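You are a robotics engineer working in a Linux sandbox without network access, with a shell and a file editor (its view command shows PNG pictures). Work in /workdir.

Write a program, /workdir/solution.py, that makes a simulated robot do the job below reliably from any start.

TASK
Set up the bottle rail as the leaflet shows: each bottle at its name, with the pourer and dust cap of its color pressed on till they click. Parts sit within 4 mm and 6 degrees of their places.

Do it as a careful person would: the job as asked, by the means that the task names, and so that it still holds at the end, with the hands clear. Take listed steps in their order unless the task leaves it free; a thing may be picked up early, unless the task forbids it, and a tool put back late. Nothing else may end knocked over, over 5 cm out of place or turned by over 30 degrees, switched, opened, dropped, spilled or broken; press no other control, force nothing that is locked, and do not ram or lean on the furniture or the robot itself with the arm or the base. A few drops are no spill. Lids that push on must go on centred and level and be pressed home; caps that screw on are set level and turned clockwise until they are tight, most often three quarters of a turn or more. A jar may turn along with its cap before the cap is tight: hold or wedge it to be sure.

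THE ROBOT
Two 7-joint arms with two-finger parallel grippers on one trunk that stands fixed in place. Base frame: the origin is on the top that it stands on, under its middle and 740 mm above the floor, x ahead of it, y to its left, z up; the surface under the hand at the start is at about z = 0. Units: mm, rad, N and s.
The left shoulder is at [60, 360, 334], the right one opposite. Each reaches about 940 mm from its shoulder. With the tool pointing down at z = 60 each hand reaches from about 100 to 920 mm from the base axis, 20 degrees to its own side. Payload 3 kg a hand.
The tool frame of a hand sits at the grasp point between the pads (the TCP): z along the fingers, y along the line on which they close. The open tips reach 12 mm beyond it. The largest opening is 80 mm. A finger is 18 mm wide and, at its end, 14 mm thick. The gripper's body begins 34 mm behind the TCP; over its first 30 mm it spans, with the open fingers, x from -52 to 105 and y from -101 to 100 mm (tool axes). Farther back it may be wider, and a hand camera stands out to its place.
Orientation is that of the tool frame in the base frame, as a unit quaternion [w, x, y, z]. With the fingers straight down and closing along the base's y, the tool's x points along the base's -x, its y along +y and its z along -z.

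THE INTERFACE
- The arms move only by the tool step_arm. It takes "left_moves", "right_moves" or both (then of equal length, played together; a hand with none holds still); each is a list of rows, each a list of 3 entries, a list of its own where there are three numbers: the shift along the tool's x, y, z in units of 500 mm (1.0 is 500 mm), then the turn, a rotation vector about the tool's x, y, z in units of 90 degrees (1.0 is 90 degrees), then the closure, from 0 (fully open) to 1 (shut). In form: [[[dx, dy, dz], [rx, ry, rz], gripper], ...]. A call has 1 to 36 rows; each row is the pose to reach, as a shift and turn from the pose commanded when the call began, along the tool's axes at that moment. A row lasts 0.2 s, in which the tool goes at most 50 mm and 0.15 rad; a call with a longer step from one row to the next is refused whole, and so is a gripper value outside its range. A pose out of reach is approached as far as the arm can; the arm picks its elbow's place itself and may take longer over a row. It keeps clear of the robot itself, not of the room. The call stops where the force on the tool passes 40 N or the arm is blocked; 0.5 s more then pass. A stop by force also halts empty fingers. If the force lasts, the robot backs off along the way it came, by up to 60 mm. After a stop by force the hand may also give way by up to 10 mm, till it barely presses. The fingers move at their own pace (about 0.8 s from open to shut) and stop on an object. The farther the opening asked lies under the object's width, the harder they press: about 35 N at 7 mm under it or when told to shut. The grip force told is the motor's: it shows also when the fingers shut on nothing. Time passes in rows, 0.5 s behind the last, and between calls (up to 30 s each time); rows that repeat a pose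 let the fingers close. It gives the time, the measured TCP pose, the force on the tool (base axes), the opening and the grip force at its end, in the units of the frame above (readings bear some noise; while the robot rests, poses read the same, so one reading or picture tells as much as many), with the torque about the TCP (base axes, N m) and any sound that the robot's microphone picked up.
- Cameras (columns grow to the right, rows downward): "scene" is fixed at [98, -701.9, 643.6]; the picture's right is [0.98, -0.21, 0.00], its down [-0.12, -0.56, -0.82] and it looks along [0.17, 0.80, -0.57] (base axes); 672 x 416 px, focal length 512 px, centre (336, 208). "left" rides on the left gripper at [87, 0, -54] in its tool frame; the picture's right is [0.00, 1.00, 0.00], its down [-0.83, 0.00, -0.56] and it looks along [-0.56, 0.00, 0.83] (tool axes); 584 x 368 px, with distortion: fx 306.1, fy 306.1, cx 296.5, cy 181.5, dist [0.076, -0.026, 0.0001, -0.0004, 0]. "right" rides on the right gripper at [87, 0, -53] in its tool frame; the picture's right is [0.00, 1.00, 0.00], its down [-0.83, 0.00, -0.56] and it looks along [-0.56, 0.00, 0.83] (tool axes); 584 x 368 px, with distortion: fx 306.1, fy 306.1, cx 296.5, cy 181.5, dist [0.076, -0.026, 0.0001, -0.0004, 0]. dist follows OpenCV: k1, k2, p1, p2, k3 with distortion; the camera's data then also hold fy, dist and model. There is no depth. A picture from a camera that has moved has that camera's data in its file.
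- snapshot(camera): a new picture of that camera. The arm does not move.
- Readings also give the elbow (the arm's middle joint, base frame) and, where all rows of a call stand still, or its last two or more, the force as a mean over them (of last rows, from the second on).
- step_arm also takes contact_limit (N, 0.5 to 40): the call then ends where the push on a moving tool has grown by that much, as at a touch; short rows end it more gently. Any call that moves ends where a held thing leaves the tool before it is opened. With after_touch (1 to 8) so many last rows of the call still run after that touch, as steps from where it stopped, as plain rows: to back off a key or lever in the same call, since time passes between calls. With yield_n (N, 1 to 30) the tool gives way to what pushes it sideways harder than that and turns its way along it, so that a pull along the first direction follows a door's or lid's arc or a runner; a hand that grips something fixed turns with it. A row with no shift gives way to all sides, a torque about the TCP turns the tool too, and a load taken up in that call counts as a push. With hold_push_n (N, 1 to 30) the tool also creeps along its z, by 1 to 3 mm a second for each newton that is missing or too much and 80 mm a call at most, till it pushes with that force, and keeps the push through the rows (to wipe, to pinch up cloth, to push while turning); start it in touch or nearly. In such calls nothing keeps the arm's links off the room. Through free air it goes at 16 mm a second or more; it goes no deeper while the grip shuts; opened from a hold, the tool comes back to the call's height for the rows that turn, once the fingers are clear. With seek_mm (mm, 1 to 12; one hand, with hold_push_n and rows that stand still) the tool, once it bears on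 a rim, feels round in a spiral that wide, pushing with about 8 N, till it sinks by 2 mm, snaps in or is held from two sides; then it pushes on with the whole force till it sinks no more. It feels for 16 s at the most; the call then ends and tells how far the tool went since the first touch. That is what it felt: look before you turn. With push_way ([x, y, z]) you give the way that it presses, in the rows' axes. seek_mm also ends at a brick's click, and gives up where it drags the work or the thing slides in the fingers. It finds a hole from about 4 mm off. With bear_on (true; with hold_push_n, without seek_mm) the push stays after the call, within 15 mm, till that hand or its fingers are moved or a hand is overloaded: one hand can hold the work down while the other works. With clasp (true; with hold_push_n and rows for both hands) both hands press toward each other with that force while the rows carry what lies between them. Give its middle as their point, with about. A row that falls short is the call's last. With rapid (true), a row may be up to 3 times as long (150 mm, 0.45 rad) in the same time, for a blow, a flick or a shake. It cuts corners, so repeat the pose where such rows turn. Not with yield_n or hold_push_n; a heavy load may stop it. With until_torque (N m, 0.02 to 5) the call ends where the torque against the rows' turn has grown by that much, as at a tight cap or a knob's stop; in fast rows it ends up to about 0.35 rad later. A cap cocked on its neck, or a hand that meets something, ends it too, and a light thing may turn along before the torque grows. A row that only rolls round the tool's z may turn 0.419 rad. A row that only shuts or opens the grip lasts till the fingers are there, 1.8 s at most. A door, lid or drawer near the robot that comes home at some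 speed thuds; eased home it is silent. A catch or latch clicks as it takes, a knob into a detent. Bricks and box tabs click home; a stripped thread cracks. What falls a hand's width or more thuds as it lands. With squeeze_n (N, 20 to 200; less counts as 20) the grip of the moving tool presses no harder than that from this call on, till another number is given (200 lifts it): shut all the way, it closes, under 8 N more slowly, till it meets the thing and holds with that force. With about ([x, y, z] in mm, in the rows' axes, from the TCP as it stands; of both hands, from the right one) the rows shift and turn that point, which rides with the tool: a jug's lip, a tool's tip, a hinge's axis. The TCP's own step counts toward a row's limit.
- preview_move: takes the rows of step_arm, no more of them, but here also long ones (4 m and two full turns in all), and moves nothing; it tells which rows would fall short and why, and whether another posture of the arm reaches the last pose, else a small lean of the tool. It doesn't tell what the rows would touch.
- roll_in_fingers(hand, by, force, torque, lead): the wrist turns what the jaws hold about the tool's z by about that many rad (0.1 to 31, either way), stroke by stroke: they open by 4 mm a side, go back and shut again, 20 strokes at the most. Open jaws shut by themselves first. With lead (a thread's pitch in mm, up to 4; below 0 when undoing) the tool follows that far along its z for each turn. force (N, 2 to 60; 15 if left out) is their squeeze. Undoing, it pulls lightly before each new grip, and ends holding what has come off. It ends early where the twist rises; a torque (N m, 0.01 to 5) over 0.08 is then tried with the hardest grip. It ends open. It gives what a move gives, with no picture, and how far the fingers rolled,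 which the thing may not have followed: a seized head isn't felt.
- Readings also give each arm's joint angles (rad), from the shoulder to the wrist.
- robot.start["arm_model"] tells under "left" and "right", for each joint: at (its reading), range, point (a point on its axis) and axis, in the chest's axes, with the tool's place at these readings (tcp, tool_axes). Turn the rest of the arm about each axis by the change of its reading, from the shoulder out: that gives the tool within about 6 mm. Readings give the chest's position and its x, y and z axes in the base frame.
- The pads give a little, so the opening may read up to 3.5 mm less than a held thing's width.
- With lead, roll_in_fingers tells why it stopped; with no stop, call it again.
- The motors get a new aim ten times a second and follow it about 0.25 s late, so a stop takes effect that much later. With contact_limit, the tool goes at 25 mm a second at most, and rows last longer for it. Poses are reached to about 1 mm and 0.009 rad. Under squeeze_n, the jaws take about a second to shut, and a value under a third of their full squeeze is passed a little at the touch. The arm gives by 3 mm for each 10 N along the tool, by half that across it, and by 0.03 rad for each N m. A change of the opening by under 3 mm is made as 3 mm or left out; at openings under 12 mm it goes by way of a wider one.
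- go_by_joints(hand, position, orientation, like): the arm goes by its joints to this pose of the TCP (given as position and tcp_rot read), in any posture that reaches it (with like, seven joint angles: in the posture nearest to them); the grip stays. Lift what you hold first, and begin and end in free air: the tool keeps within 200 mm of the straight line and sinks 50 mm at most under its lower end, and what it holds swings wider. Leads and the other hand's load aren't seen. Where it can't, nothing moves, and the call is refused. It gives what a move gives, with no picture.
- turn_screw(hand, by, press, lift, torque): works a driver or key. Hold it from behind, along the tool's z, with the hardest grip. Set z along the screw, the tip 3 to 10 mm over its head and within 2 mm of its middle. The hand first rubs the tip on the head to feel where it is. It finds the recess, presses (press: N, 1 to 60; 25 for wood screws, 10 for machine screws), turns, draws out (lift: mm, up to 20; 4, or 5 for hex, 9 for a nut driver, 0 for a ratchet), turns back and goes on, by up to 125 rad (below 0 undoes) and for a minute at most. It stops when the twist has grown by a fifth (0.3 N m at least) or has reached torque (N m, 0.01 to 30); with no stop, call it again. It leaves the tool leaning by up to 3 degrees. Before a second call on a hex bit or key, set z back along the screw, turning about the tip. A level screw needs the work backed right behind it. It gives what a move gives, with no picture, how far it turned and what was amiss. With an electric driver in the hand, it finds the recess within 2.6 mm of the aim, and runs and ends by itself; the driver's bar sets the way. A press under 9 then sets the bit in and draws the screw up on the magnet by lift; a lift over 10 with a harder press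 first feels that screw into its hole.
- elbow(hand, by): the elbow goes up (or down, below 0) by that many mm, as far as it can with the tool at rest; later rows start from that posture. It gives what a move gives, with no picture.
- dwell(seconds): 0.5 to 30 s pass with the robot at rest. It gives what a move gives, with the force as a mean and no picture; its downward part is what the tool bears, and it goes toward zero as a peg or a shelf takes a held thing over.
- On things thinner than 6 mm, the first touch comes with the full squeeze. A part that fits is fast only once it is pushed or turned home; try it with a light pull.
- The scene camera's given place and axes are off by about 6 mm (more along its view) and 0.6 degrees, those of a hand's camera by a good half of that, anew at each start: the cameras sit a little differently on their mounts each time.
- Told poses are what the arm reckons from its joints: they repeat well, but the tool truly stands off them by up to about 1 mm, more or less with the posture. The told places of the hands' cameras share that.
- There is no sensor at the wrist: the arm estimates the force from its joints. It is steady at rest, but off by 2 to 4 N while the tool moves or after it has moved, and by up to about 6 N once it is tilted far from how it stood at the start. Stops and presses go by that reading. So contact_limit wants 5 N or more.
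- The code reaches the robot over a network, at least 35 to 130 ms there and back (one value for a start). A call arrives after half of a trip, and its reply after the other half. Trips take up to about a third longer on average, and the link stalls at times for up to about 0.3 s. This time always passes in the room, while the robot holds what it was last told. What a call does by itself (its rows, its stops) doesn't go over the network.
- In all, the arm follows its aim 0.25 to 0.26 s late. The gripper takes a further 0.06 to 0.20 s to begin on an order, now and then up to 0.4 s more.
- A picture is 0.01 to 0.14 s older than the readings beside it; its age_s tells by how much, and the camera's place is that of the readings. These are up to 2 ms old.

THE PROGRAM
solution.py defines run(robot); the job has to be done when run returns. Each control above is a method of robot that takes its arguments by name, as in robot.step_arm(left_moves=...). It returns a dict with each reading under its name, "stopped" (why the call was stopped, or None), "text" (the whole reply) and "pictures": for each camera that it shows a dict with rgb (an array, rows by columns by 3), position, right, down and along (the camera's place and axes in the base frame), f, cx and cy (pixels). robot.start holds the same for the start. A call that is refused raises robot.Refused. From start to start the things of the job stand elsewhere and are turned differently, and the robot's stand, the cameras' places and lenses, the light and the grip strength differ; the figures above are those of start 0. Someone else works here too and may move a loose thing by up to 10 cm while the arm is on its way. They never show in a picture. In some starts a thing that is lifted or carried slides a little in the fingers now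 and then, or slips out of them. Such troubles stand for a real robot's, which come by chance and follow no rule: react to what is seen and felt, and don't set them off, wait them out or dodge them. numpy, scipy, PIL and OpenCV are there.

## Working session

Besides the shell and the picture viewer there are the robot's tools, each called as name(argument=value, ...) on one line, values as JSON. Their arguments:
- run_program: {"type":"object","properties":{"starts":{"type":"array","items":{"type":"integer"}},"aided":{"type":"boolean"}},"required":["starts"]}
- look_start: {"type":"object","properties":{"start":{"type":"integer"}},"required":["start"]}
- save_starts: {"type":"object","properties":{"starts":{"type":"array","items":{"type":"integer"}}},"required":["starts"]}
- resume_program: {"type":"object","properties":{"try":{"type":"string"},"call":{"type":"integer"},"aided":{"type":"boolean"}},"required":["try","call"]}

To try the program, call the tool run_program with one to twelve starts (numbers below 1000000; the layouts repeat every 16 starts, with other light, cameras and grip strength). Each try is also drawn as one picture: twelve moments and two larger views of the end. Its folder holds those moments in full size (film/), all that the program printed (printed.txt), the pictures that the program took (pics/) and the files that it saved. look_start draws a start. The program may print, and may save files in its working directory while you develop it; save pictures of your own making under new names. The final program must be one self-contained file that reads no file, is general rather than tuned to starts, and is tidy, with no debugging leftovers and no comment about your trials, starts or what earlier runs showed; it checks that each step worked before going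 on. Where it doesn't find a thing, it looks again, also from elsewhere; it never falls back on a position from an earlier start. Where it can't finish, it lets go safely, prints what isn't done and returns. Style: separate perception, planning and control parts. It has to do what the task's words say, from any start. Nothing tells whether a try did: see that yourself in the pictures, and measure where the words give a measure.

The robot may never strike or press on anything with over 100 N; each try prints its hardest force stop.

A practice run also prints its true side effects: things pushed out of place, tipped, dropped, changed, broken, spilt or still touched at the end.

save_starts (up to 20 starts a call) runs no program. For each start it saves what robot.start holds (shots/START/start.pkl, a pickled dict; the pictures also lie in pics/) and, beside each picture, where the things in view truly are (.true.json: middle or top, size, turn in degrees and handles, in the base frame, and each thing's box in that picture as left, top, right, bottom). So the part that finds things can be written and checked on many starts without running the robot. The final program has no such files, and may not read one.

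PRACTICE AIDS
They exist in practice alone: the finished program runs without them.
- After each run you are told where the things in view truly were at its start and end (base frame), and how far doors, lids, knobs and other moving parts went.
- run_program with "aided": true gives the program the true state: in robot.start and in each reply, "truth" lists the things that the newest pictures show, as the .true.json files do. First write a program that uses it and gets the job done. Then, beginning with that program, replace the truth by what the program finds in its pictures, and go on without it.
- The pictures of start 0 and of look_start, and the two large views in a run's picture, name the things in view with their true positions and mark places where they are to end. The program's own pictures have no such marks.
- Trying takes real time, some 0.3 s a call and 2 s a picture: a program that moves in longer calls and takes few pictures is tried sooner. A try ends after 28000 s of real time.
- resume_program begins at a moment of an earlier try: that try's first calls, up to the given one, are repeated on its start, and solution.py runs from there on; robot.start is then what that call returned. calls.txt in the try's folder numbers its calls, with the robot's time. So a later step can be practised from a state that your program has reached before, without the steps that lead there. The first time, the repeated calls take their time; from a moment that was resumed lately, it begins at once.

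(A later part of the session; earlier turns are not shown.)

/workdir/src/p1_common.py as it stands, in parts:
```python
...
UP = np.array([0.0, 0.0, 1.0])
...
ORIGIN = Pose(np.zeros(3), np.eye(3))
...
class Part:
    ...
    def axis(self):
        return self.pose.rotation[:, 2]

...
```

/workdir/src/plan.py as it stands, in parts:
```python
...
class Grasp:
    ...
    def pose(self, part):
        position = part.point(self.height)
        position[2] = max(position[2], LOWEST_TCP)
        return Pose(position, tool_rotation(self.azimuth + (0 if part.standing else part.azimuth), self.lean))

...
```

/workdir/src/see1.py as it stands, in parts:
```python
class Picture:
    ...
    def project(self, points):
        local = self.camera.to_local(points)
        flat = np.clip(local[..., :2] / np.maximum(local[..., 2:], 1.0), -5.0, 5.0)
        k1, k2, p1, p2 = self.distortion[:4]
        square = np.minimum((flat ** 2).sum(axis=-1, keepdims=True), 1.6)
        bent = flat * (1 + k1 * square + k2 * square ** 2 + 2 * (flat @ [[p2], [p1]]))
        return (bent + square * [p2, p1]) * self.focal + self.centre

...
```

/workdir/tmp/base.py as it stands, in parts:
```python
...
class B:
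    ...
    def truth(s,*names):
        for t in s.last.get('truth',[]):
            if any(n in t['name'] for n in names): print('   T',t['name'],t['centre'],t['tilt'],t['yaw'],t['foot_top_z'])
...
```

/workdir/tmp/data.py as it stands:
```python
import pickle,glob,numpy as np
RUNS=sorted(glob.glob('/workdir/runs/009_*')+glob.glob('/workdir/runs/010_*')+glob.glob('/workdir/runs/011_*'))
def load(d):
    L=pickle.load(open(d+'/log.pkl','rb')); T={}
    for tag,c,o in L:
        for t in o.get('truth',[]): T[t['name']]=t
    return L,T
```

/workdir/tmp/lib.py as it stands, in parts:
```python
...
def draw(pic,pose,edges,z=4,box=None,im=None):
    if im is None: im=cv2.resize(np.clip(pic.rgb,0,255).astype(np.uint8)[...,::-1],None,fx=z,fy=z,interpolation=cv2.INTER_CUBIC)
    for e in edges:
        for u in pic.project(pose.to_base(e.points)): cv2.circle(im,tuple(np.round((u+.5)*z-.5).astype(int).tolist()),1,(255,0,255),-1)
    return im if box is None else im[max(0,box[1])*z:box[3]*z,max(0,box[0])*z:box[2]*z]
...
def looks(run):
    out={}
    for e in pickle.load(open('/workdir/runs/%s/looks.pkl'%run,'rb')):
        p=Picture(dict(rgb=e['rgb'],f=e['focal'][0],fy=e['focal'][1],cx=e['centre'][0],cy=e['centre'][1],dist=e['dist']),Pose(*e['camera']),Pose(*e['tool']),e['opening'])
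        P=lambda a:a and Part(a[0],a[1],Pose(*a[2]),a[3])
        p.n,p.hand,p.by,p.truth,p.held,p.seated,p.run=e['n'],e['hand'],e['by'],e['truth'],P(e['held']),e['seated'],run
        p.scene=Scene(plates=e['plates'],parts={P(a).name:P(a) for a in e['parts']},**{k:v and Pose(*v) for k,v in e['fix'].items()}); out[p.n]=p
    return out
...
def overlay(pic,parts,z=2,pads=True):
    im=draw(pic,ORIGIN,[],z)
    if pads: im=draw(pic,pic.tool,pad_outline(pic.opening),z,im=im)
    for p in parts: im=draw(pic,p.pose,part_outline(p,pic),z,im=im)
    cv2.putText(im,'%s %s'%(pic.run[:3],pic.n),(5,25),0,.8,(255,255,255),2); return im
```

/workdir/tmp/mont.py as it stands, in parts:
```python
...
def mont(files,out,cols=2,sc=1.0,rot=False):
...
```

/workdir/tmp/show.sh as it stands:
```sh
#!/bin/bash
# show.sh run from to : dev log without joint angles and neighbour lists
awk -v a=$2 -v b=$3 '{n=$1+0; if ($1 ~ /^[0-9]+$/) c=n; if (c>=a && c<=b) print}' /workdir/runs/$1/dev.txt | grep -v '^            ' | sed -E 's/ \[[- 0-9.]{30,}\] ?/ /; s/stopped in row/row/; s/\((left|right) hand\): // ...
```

View /workdir/tmp/m2.png

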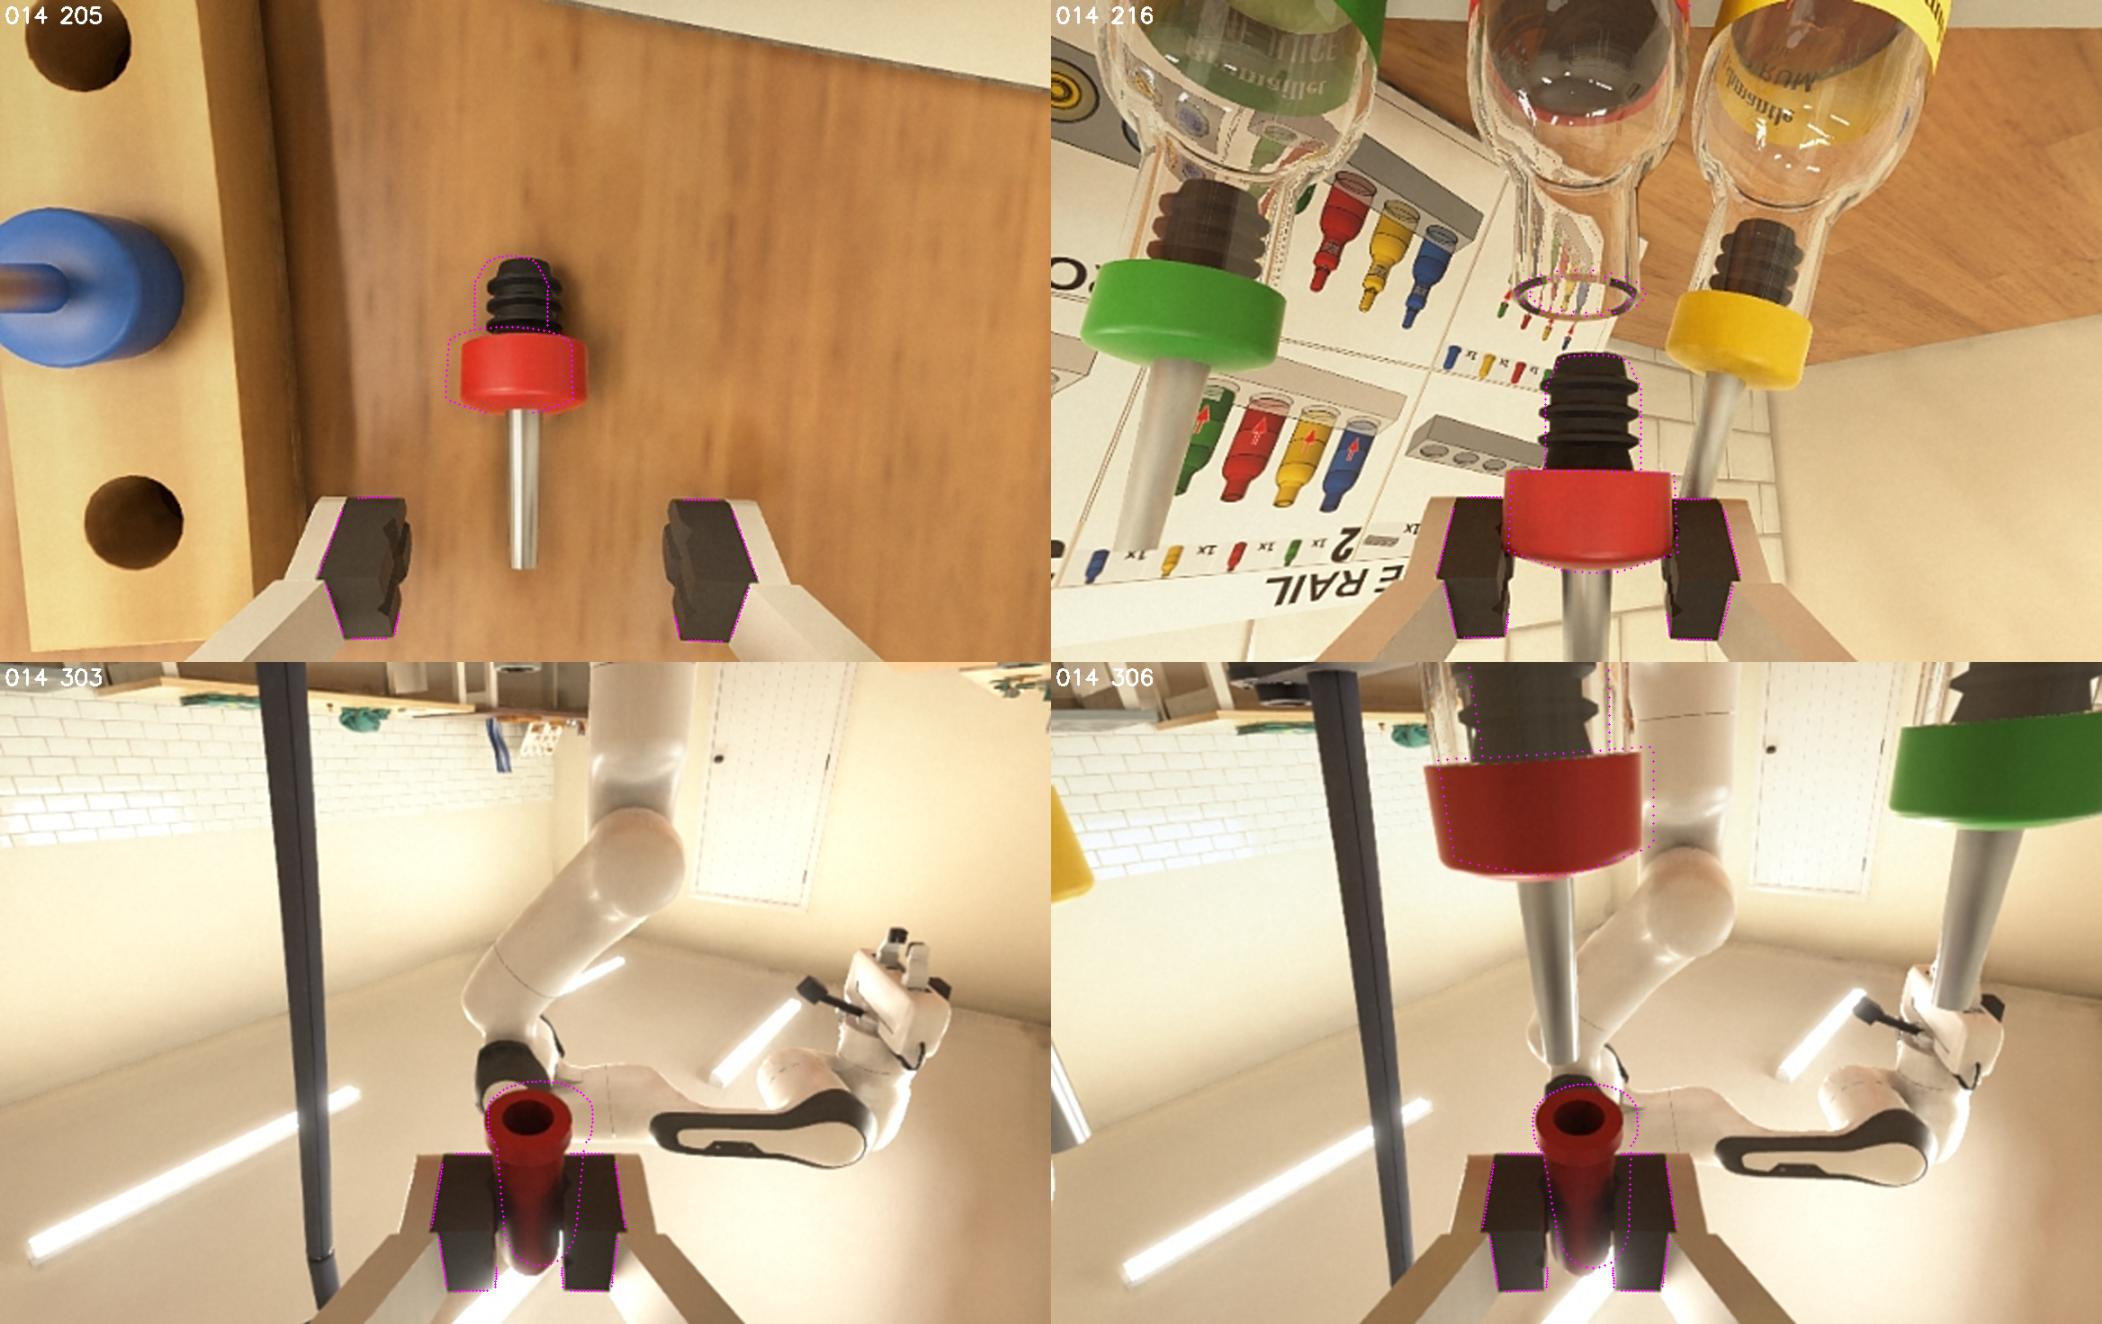

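```bash
cd /workdir/tmp && cat > a.py <<'E'
from lib import *
L=looks('014_start3')
for n in L:
    p=L[n]
    if n>285: print(n,p.by,p.opening,p.held and (p.held.pose.position.round(1),p.held.axis.round(2)),{k:v for k,v in p.truth.get('red dust cap',{}).items() if k!='name'})
ims=[]
for n in (303,306):
    p=L[n]; im=draw(p,ORIGIN,[],6,(220,190,370,368)); ims.append(im)
n=[n for n in L if n<303][-1]; ims.append(draw(L[n],ORIGIN,[],6,(220,100,370,278)))
mont(ims,'m.png',3,.7)
E
python3 a.py; cd ..; tmp/show.sh 014_start3 186 320 200 | grep -v gj | head -120
```

```text
291 ['handle', 'take', 'sight'] 49.1 None {'centre': [332.0, -53.0, 8.0], 'size': [18.0, 18.0, 31.0], 'yaw': -140.0, 'tilt': 94, 'foot_top_z': [-2.0, 19.0]}
294 ['set_all', 'handle', 'take'] 49.1 None {'centre': [332.0, -53.0, 8.0], 'size': [18.0, 18.0, 31.0], 'yaw': -140.0, 'tilt': 94, 'foot_top_z': [-2.0, 19.0]}
303 ['handle', 'seat', 'bring_over_seat'] 12.1 (array([16.7, -0. , 11.7]), array([-0.98,  0.  , -0.2 ])) {'centre': [359.0, 170.0, 295.0], 'size': [18.0, 18.0, 31.0], 'yaw': 14.0, 'tilt': 2, 'foot_top_z': [279.0, 311.0]}
306 ['handle', 'seat', 'line_up'] 12.1 (array([13.3, -1.6, 13.3]), array([-0.98,  0.06, -0.19])) {'centre': [361.0, 171.0, 237.0], 'size': [18.0, 18.0, 31.0], 'yaw': 14.0, 'tilt': 4, 'foot_top_z': [221.0, 253.0]}
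309 ['handle', 'seat', 'line_up'] 12.1 (array([17.1, -0.8,  5.3]), array([-0.91,  0.04,  0.42])) {'centre': [358.0, 173.0, 239.0], 'size': [18.0, 18.0, 31.0], 'yaw': 8.0, 'tilt': 38, 'foot_top_z': [219.0, 259.0]}
312 ['handle', 'seat', 'line_up'] 14.0 (array([ 1. , -0.5,  6.4]), array([-0.96,  0.04,  0.28])) {'centre': [354.0, 168.0, 224.0], 'size': [18.0, 18.0, 31.0], 'yaw': 22.0, 'tilt': 35, 'foot_top_z': [204.0, 244.0]}
318 ['handle', 'seat', 'line_up'] 14.0 (array([ 1.2, -0.8,  5.5]), array([-0.95,  0.02,  0.3 ])) {'centre': [354.0, 167.0, 225.0], 'size': [18.0, 18.0, 31.0], 'yaw': 21.0, 'tilt': 40, 'foot_top_z': [206.0, 245.0]}
324 ['handle', 'seat', 'line_up'] 14.0 (array([ 1.7, -0.8,  5.3]), array([-0.96,  0.02,  0.29])) {'centre': [353.0, 166.0, 227.0], 'size': [18.0, 18.0, 31.0], 'yaw': 18.0, 'tilt': 44, 'foot_top_z': [208.0, 247.0]}
330 ['handle', 'seat', 'line_up'] 13.7 (array([ 2.3, -0.8,  5.8]), array([-0.96,  0.02,  0.28])) {'centre': [354.0, 167.0, 229.0], 'size': [18.0, 18.0, 31.0], 'yaw': 21.0, 'tilt': 42, 'foot_top_z': [209.0, 248.0]}
336 ['handle', 'seat', 'line_up'] 13.7 (array([ 1.7, -0.6,  4.9]), array([-0.94,  0.02,  0.34])) {'centre': [352.0, 166.0, 229.0], 'size': [18.0, 18.0, 31.0], 'yaw': 20.0, 'tilt': 46, 'foot_top_z': [210.0, 249.0]}
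342 ['handle', 'seat', 'line_up'] 13.7 (array([ 3. , -0.7,  6.1]), array([-0.96,  0.02,  0.28])) {'centre': [353.0, 166.0, 229.0], 'size': [18.0, 18.0, 31.0], 'yaw': 21.0, 'tilt': 43, 'foot_top_z': [210.0, 249.0]}
345 ['handle', 'seat', 'line_up'] 13.7 (array([ 2.2, -0.5,  4. ]), array([-0.93,  0.02,  0.36])) {'centre': [353.0, 166.0, 231.0], 'size': [18.0, 18.0, 31.0], 'yaw': 20.0, 'tilt': 47, 'foot_top_z': [212.0, 250.0]}
186  385   st r 10  [407.7, 2.7, 290.0] F [1.1, -0.4, 0.0] w 28.1 25.9 
189  389 measure_held yellow pourer 0.83 shift [-2.9 -0.1  0.1] turn 2.7 err [-0.3 -3.4  0. ] tilt 3/0
190  391   st r 5  [309.9, 227.0, 212.2] F [1.8, 0.5, 1.0] w 28.1 25.8 
192  392 measure_held yellow pourer 0.90 shift [ 0.2  0.  -0.3] turn 0.1 err [-0.7 -3.   0.2] tilt 0/3
192  392 measure_seated yellow bottle 0.80 shift [ 0.6  0.3 -0.3] err [ 0.2 -0.1 -0.7] tilt 0/0
193  393   st r 1  [310.5, 227.3, 212.4] F [1.7, -0.2, 0.7] w 28.1 26.4 
193  393 push_home goal [311.  227.7 179.2] slant 12
194  395   st r 4 8.0 [310.8, 227.6, 181.9] F [1.4, -0.4, 2.5] w 28.1 25.4 
195  396   st r 2 22.0 [311.9, 229.7, 180.5] F [1.2, -1.6, 16.5] w 28.1 25.2  HEARD snap
196  398   st r 1  [311.8, 229.7, 180.4] F [2.1, -0.5, 1.8] w 49.1 0.1 
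197  399   st r 2  [311.2, 228.1, 200.7] F [1.6, -0.7, 0.5] w 49.1 0.1 
197  399 MISHAP the right arm stopped short
197  399 
==== choose right red pourer [ 504. -113.   16.]  az 0 lean -30 h 38 open 49 cost 2.7 cpu 3
200  407   st r 5  [503.6, -170.1, 102.1] F [2.0, 0.5, 2.7] w 49.1 0.1 
202  408 find_parts 
203  409   st r 2  [509.8, -141.4, 52.8] F [2.8, 0.9, 3.0] w 49.1 0.1 
206  411   st r 1  [509.1, -137.6, 46.8] F [3.0, 0.2, 2.3] w 49.1 0.1 
207  413   st r 4 8.0 [508.1, -122.2, 20.3] F [2.3, -0.6, 2.6] w 49.1 0.1 
207  413 take_hold 0.82 err [ 3.4 -0.4  0. ] tilt 67/70
208  414   st r 1  [508.1, -122.3, 20.3] F [2.2, -0.6, 2.7] w 28.5 26.3 
209  417   st r 10  [509.9, -170.2, 252.6] F [2.8, 0.4, 1.7] w 28.5 26.5 
213  422 measure_held red pourer 0.55 shift [ 0.3 -0.1  0.7] turn 1.5 err [ 0.7  0.3 -0.7] tilt 2/3
214  424   st r 5  [353.9, 171.4, 216.1] F [2.4, -1.9, 2.7] w 28.5 25.7 
216  426 measure_held red pourer 0.55 shift [-0.  -0.4  0.1] turn 0.8 err [ 0.8 -0.4 -0.7] tilt 1/2
216  426 measure_seated red bottle 0.57 shift [ 1.9 -2.4 -0.1] err [-0.9 -1.8  1.5] tilt 0/0
217  427   st r 1  [354.0, 170.9, 216.0] F [2.4, -1.4, 3.0] w 28.5 25.9 
217  427 push_home goal [354.  170.6 182.7] slant 39
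218  428   st r 4 8.0 [354.2, 171.1, 201.6] F [2.2, -1.1, 3.1] w 28.5 26.0  STOP row 4 limit
219  429   st r 1  [353.3, 170.3, 214.9] F [1.8, -0.6, 2.1] w 28.5 25.8 
220  430   st r 2  [353.4, 170.2, 214.8] F [1.7, -0.7, 2.1] w 28.5 25.9 
222  432 measure_held red pourer 0.50 shift [ 0.  -0.3  0.1] turn 1.2 err [ 1.7  0.7 -0.9] tilt 1/2
222  432 measure_seated red bottle 0.61 shift [ 1.8 -2.1 -0.1] err [-1.  -2.5  1.5] tilt 0/0
223  433   st r 1  [355.3, 167.3, 215.2] F [2.0, -1.1, 2.6] w 28.5 26.4 
223  433 push_home goal [355.2 167.9 182.6] slant 40
224  434   st r 4 8.0 [355.2, 168.2, 201.6] F [2.1, -1.3, 3.0] w 28.5 26.0  STOP row 4 limit
225  435   st r 1  [355.1, 167.1, 215.2] F [1.6, -0.7, 2.1] w 28.5 26.4 
226  436   st r 2  [355.0, 167.2, 215.2] F [1.4, -1.1, 1.8] w 28.5 25.6 
228  438 measure_held red pourer 0.54 shift [ 0.8  0.2 -1.2] turn 0.8 err [ 0.6 -0.  -0.3] tilt 1/3
228  438 measure_seated red bottle 0.62 shift [ 0.2 -0.1 -0.2] err [-1.8 -2.7  1.3] tilt 0/0
229  439   st r 1  [358.7, 167.8, 215.3] F [1.6, -1.1, 2.4] w 28.5 26.0 
229  439 push_home goal [359.2 168.5 182. ] slant 41
230  441   st r 4 8.0 [359.0, 168.4, 185.6] F [3.2, -0.7, 4.1] w 28.5 25.8 
231  442   st r 2 22.0 [359.8, 168.4, 184.3] F [4.7, -4.7, 24.1] w 28.1 26.0 
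232  443   st r 2 32.0 [360.1, 168.2, 183.8] F [2.1, -1.8, 4.7] w 28.5 26.4  STOP row 2 the force on the tool passed its limit at 41 N (the readings are from after the stop); the commanded pose is now
233  444   st r 2  [358.9, 168.9, 215.0] F [1.7, -1.7, 2.0] w 28.5 26.2 
234  445   st r 2  [356.8, 168.8, 214.9] F [2.0, -2.2, 2.4] w 28.5 26.2 
236  446 measure_held red pourer 0.52 shift [-0.1  0.2  0. ] turn 0.5 err [ 0.5 -0.5 -0.3] tilt 1/2
236  446 measure_seated red bottle 0.64 shift [ 1.3 -1.5 -0.2] err [-0.5 -1.2  1.1] tilt 0/0
237  448   st r 1  [357.5, 171.0, 214.9] F [2.3, -2.0, 2.6] w 28.5 26.5 
237  448 push_home goal [357.5 170.1 181.7] slant 40
238  449   st r 4 8.0 [357.9, 170.1, 186.2] F [3.9, -2.2, 4.4] w 28.5 26.1 
239  450   st r 2 22.0 [358.7, 170.0, 185.3] F [4.8, -5.1, 24.2] w 28.1 26.0 
240  452   st r 2 32.0 [358.4, 170.3, 185.8] F [1.5, -3.6, 7.9] w 28.5 26.2  STOP row 2 the force on the tool passed its limit at 48 N (the readings are from after the stop); the commanded pose is now
241  452   st r 1  [357.3, 169.9, 213.4] F [2.9, -1.1, 2.6] w 28.5 25.8 
242  454   st r 2  [357.7, 167.2, 213.7] F [2.3, -1.0, 2.6] w 28.5 26.0 
244  455 measure_held red pourer 0.58 shift [-0.1  0.1 -0. ] turn 0.4 err [ 0.2 -1.  -0. ] tilt 0/2
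244  455 measure_seated red bottle 0.63 shift [-0.5  0.3 -0.3] err [-0.1 -1.9  0.8] tilt 0/0
245  456   st r 1  [354.2, 167.8, 213.3] F [3.2, -1.7, 2.3] w 28.5 26.7 
245  456 push_home goal [354.1 167.5 181.4] slant 40
246  458   st r 4 8.0 [353.7, 168.4, 201.3] F [1.8, -1.6, 3.4] w 28.5 25.8  STOP row 3 limit
247  458   st r 1  [354.8, 166.9, 213.9] F [2.0, -1.2, 1.6] w 28.5 25.8 
248  459   st r 2  [357.5, 167.2, 214.7] F [1.5, -1.4, 2.5] w 28.5 26.7 
250  461 measure_held red pourer 0.53 shift [ 0.3  0.1 -0.3] turn 0.5 err [ 0.6 -0.6 -0.8] tilt 1/4
250  461 measure_seated red bottle 0.65 shift [ 0.3  0.1 -0.2] err [ 0.2 -1.8  0.6] tilt 0/0
251  462   st r 1  [357.8, 164.5, 214.3] F [2.1, -1.3, 1.6] w 28.5 25.8 
251  462 push_home goal [357.4 164.8 181.1] slant 40
252  463   st r 4 8.0 [357.9, 165.2, 201.4] F [3.2, -0.7, 3.9] w 28.5 26.3  STOP row 3 limit
253  464   st r 1  [357.8, 163.6, 213.6] F [1.7, -0.8, 1.9] w 28.5 26.3 
254  465   st r 3  [357.5, 166.5, 275.9] F [2.3, -0.5, 1.9] w 28.5 26.3 
254  465 MISHAP the red pourer does not go home
257  473   st r 7  [509.0, -121.4, 116.4] F [2.6, 0.1, 3.1] w 28.5 25.9 
258  474   st r 3  [509.6, -121.9, 51.2] F [3.2, -1.2, 2.4] w 28.5 26.4 
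259  476   st r 4 8.0 [509.2, -122.5, 20.7] F [2.7, 0.4, 1.9] w 28.5 25.8 
260  477   st r 1  [509.2, -122.5, 20.6] F [2.7, 0.4, 2.2] w 49.1 0.0 
261  480   st r 10  [508.5, -122.2, 316.0] F [2.6, -0.1, 1.3] w 49.1 0.0 
261  480 
==== choose right red pourer [ 508. -113.   16.]  az 0 lean -30 h 38 open 49 cost 2.4 cpu 2
263  485   st r 5  [511.3, -170.1, 102.6] F [2.2, -0.5, 2.4] w 49.1 0.1 
265  486   (truth moved) red pourer [357.0, 167.0, 211.0] -> [508.0, -119.0, 19.0] 70
265  486 find_parts 
266  487   st r 2  [512.6, -141.1, 52.6] F [2.2, -0.9, 1.0] w 49.1 0.1 
269  490   st r 1  [512.1, -137.8, 46.7] F [2.0, -0.3, 2.6] w 49.1 0.1 
270  491   st r 4 8.0 [511.8, -122.7, 20.2] F [3.0, 0.3, 1.7] w 49.1 0.1 
270  491 take_hold 0.83 err [ 3.6 -0.8  0. ] tilt 67/70
271  493   st r 1  [511.9, -123.0, 20.1] F [2.8, 0.8, 2.1] w 28.1 25.9 
272  495   st r 10  [514.5, -170.3, 252.6] F [2.3, 0.7, 2.1] w 28.1 26.1 
276  500 measure_held red pourer 0.52 shift [ 0.5 -0.2  0.9] turn 1.8 err [ 0.8 -0.1 -0. ] tilt 2/3
277  502   st r 5  [357.6, 167.7, 215.2] F [1.8, -1.3, 2.2] w 28.1 26.0 
279  503 measure_held red pourer 0.50 shift [-0.5 -0.1  0.8] turn 1.1 err [ 2.   0.7 -1.3] tilt 1/2
279  503 measure_seated red bottle 0.70 shift [ 0.4  0.7 -0.1] err [ 0.6 -1.1  0.5] tilt 0/0
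280  505   st r 1  [356.6, 166.7, 215.1] F [1.5, -0.7, 2.2] w 28.1 25.9 
280  505 push_home goal [356.5 166.8 182.1] slant 40
281  506   st r 4 8.0 [357.0, 166.6, 185.1] F [1.5, -0.6, 2.6] w 28.1 25.8 
282  508   st r 2 22.0 [357.4, 167.5, 181.2] F [3.7, -0.7, 16.8] w 28.1 26.1  HEARD snap
283  509   st r 1  [357.2, 167.6, 181.1] F [2.1, -1.4, 1.9] w 49.1 0.0 
284  510   st r 2  [356.7, 166.9, 203.7] F [2.2, -1.2, 2.5] w 49.1 0.0 
284  510 MISHAP the right arm stopped short
284  510 
==== choose left red cap [332. -54.   8.]  az 0 lean -15 h 19 open 36 cost 1.6 cpu 11
289  532   st l 5  [310.7, -72.6, 107.3] F [0.2, 0.2, 0.4] w 49.1 0.0 
291  534 find_parts 
292  535   st l 2  [320.0, -60.5, 52.2] F [-0.8, 1.1, -1.2] w 49.1 0.0 
295  538   st l 1  [320.1, -60.3, 52.4] F [-0.8, 1.2, -1.4] w 36.3 0.1 
296  538   st l 1  [322.4, -58.8, 44.4] F [0.0, -0.1, -0.4] w 36.3 0.0 
297  540   st l 4 8.0 [328.3, -54.2, 15.7] F [-1.2, 0.4, -0.5] w 36.3 0.1 
297  540 take_hold 0.89 err [-1.1  1.1 -0.3] tilt 94/94 yaw -140/-140
298  542   st l 1  [328.2, -54.1, 15.7] F [-1.2, 0.4, -0.4] w 12.5 2.4 
299  544   st l 9  [309.5, -69.2, 257.4] F [0.0, 0.4, -1.5] w 12.5 2.6 
303  550 measure_held red cap 0.43 shift [-3.4 -1.6  1.6] turn 3.3 err [-3.8 -0.3  3.9] tilt 3/2
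304  551   st l 3  [366.3, 176.6, 240.0] F [4.2, 3.3, 1.3] w 12.1 3.4 
306  552 measure_held red cap 0.43 shift [ 3.7  0.8 -8. ] turn 35.6 err [-3.6 -1.5 -1.7] tilt 36/4 yaw -131/14
306  552 measure_seated red pourer 0.61 shift [-3.4  1.  -0.1] err [-1.8  0.9  0.7] tilt 0/0
307  555   st l 8  [363.3, 179.2, 237.6] F [4.9, 4.4, 2.7] w 12.1 2.5 
309  556 measure_held red cap 0.62 shift [-16.1   0.3   1.1] turn 8.9 err [ 1.   5.5 15.9] tilt 9/38
309  556 measure_seated red pourer 0.39 shift [ 0.2  0.4 -0.4] err [-0.6  2.2  0.3] tilt 0/0
310  558   st l 3  [359.8, 174.0, 223.5] F [3.0, 4.0, 1.3] w 12.5 3.1 
312  559 measure_held red cap 0.52 shift [ 0.2 -0.3 -0.9] turn 1.5 err [ 0.3  4.5 15.8] tilt 2/35
312  559 measure_seated red pourer 0.24 shift [1.6 2.  2.6] err [-0.2  2.9  3.3] tilt 0/0
313  560   st l 1  [359.4, 173.8, 223.8] F [2.4, 3.3, 0.1] w 14.0 7.3 
```

View /workdir/tmp/m.png

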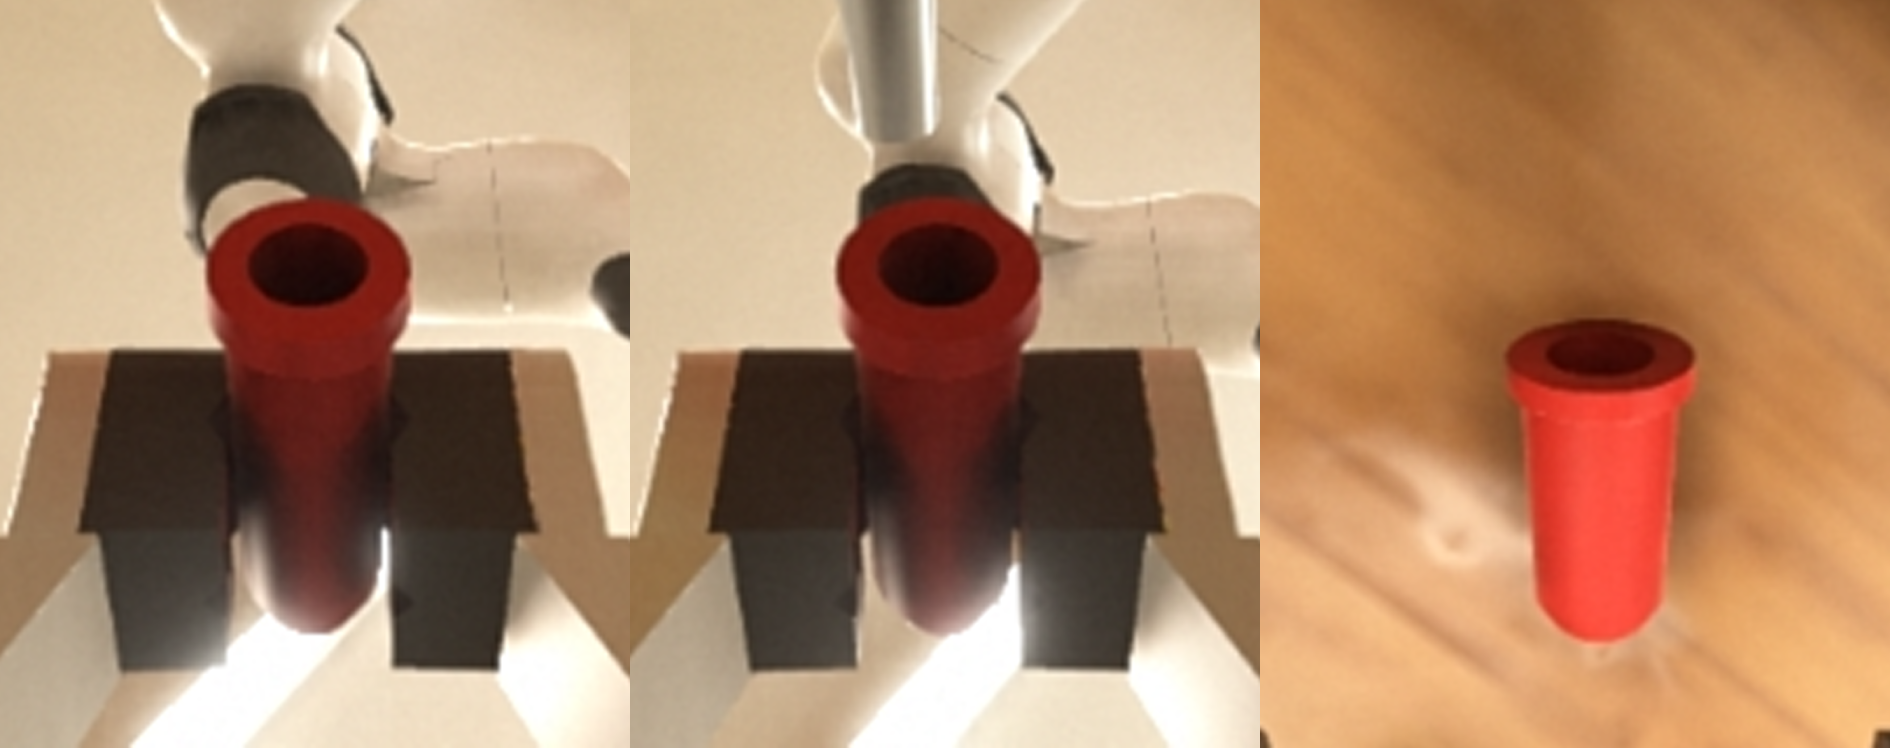

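```bash
cd /workdir/tmp && cat > a.py <<'E'
from lib import *
L=looks('014_start3')
ims=[]
for n in (216,192):
    p=L[n]; im=overlay(p,[],3)
    for k,t in p.truth.items():
        if 'bottle' in k and 'small' in k or 'pourer' in k:
            print(n,k,t)
            c=np.array(t['centre']); h=t['size'][2]/2
            if t['tilt']<10:
                a,b=((p.project(np.array([c-h*UP,c+h*UP]))+.5)*3-.5).round().astype(int).tolist(); cv2.line(im,a,b,(255,255,0),1)
    ims.append(im); print(p.camera.position,p.camera.rotation.round(2))
mont(ims,'m.png',1,.9)
E
python3 a.py
```

```text
216 small light rum bottle {'name': 'small light rum bottle', 'centre': [210.0, 485.0, 78.0], 'size': [52.0, 52.0, 155.0], 'yaw': 52.0, 'tilt': 0, 'foot_top_z': [0.0, 155.0]}
216 small gold rum bottle {'name': 'small gold rum bottle', 'centre': [322.0, 221.0, 88.0], 'size': [52.0, 52.0, 155.0], 'yaw': 95.0, 'tilt': 18, 'foot_top_z': [3.0, 173.0]}
216 small dark rum bottle {'name': 'small dark rum bottle', 'centre': [358.0, 171.0, 86.0], 'size': [52.0, 52.0, 155.0], 'yaw': 175.0, 'tilt': 0, 'foot_top_z': [8.0, 163.0]}
216 small lime juice bottle {'name': 'small lime juice bottle', 'centre': [405.0, 112.0, 86.0], 'size': [52.0, 52.0, 155.0], 'yaw': 101.0, 'tilt': 0, 'foot_top_z': [8.0, 163.0]}
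216 blue pourer {'name': 'blue pourer', 'centre': [418.0, -95.0, 42.0], 'size': [30.0, 30.0, 69.0], 'yaw': -84.0, 'tilt': 0, 'foot_top_z': [7.0, 76.0]}
216 yellow pourer {'name': 'yellow pourer', 'centre': [347.0, 207.0, 175.0], 'size': [30.0, 30.0, 69.0], 'yaw': -67.0, 'tilt': 18, 'foot_top_z': [136.0, 214.0]}
216 red pourer {'name': 'red pourer', 'centre': [354.0, 171.0, 212.0], 'size': [30.0, 30.0, 69.0], 'yaw': -147.0, 'tilt': 2, 'foot_top_z': [177.0, 247.0]}
216 green pourer {'name': 'green pourer', 'centre': [405.0, 112.0, 177.0], 'size': [30.0, 30.0, 69.0], 'yaw': -51.0, 'tilt': 0, 'foot_top_z': [142.0, 211.0]}
[274.3900112  101.86466505 203.00320187] [[-0.65  0.22  0.73]
 [ 0.76  0.2   0.61]
 [-0.01  0.95 -0.3 ]]
192 small light rum bottle {'name': 'small light rum bottle', 'centre': [210.0, 485.0, 78.0], 'size': [52.0, 52.0, 155.0], 'yaw': 52.0, 'tilt': 0, 'foot_top_z': [0.0, 155.0]}
192 small gold rum bottle {'name': 'small gold rum bottle', 'centre': [311.0, 228.0, 86.0], 'size': [52.0, 52.0, 155.0], 'yaw': 97.0, 'tilt': 0, 'foot_top_z': [8.0, 163.0]}
192 small dark rum bottle {'name': 'small dark rum bottle', 'centre': [358.0, 171.0, 86.0], 'size': [52.0, 52.0, 155.0], 'yaw': 175.0, 'tilt': 0, 'foot_top_z': [8.0, 163.0]}
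192 small lime juice bottle {'name': 'small lime juice bottle', 'centre': [405.0, 112.0, 86.0], 'size': [52.0, 52.0, 155.0], 'yaw': 101.0, 'tilt': 0, 'foot_top_z': [8.0, 163.0]}
192 blue pourer {'name': 'blue pourer', 'centre': [418.0, -95.0, 42.0], 'size': [30.0, 30.0, 69.0], 'yaw': -84.0, 'tilt': 0, 'foot_top_z': [7.0, 76.0]}
192 yellow pourer {'name': 'yellow pourer', 'centre': [310.0, 228.0, 209.0], 'size': [30.0, 30.0, 69.0], 'yaw': -65.0, 'tilt': 3, 'foot_top_z': [173.0, 244.0]}
192 red pourer {'name': 'red pourer', 'centre': [505.0, -119.0, 19.0], 'size': [30.0, 30.0, 69.0], 'yaw': 68.0, 'tilt': 70, 'foot_top_z': [-9.0, 46.0]}
192 green pourer {'name': 'green pourer', 'centre': [405.0, 112.0, 177.0], 'size': [30.0, 30.0, 69.0], 'yaw': -51.0, 'tilt': 0, 'foot_top_z': [142.0, 211.0]}
[274.95858158 131.78363357 246.50047798] [[-0.94  0.23  0.26]
 [ 0.35  0.65  0.68]
 [-0.01  0.73 -0.69]]
```

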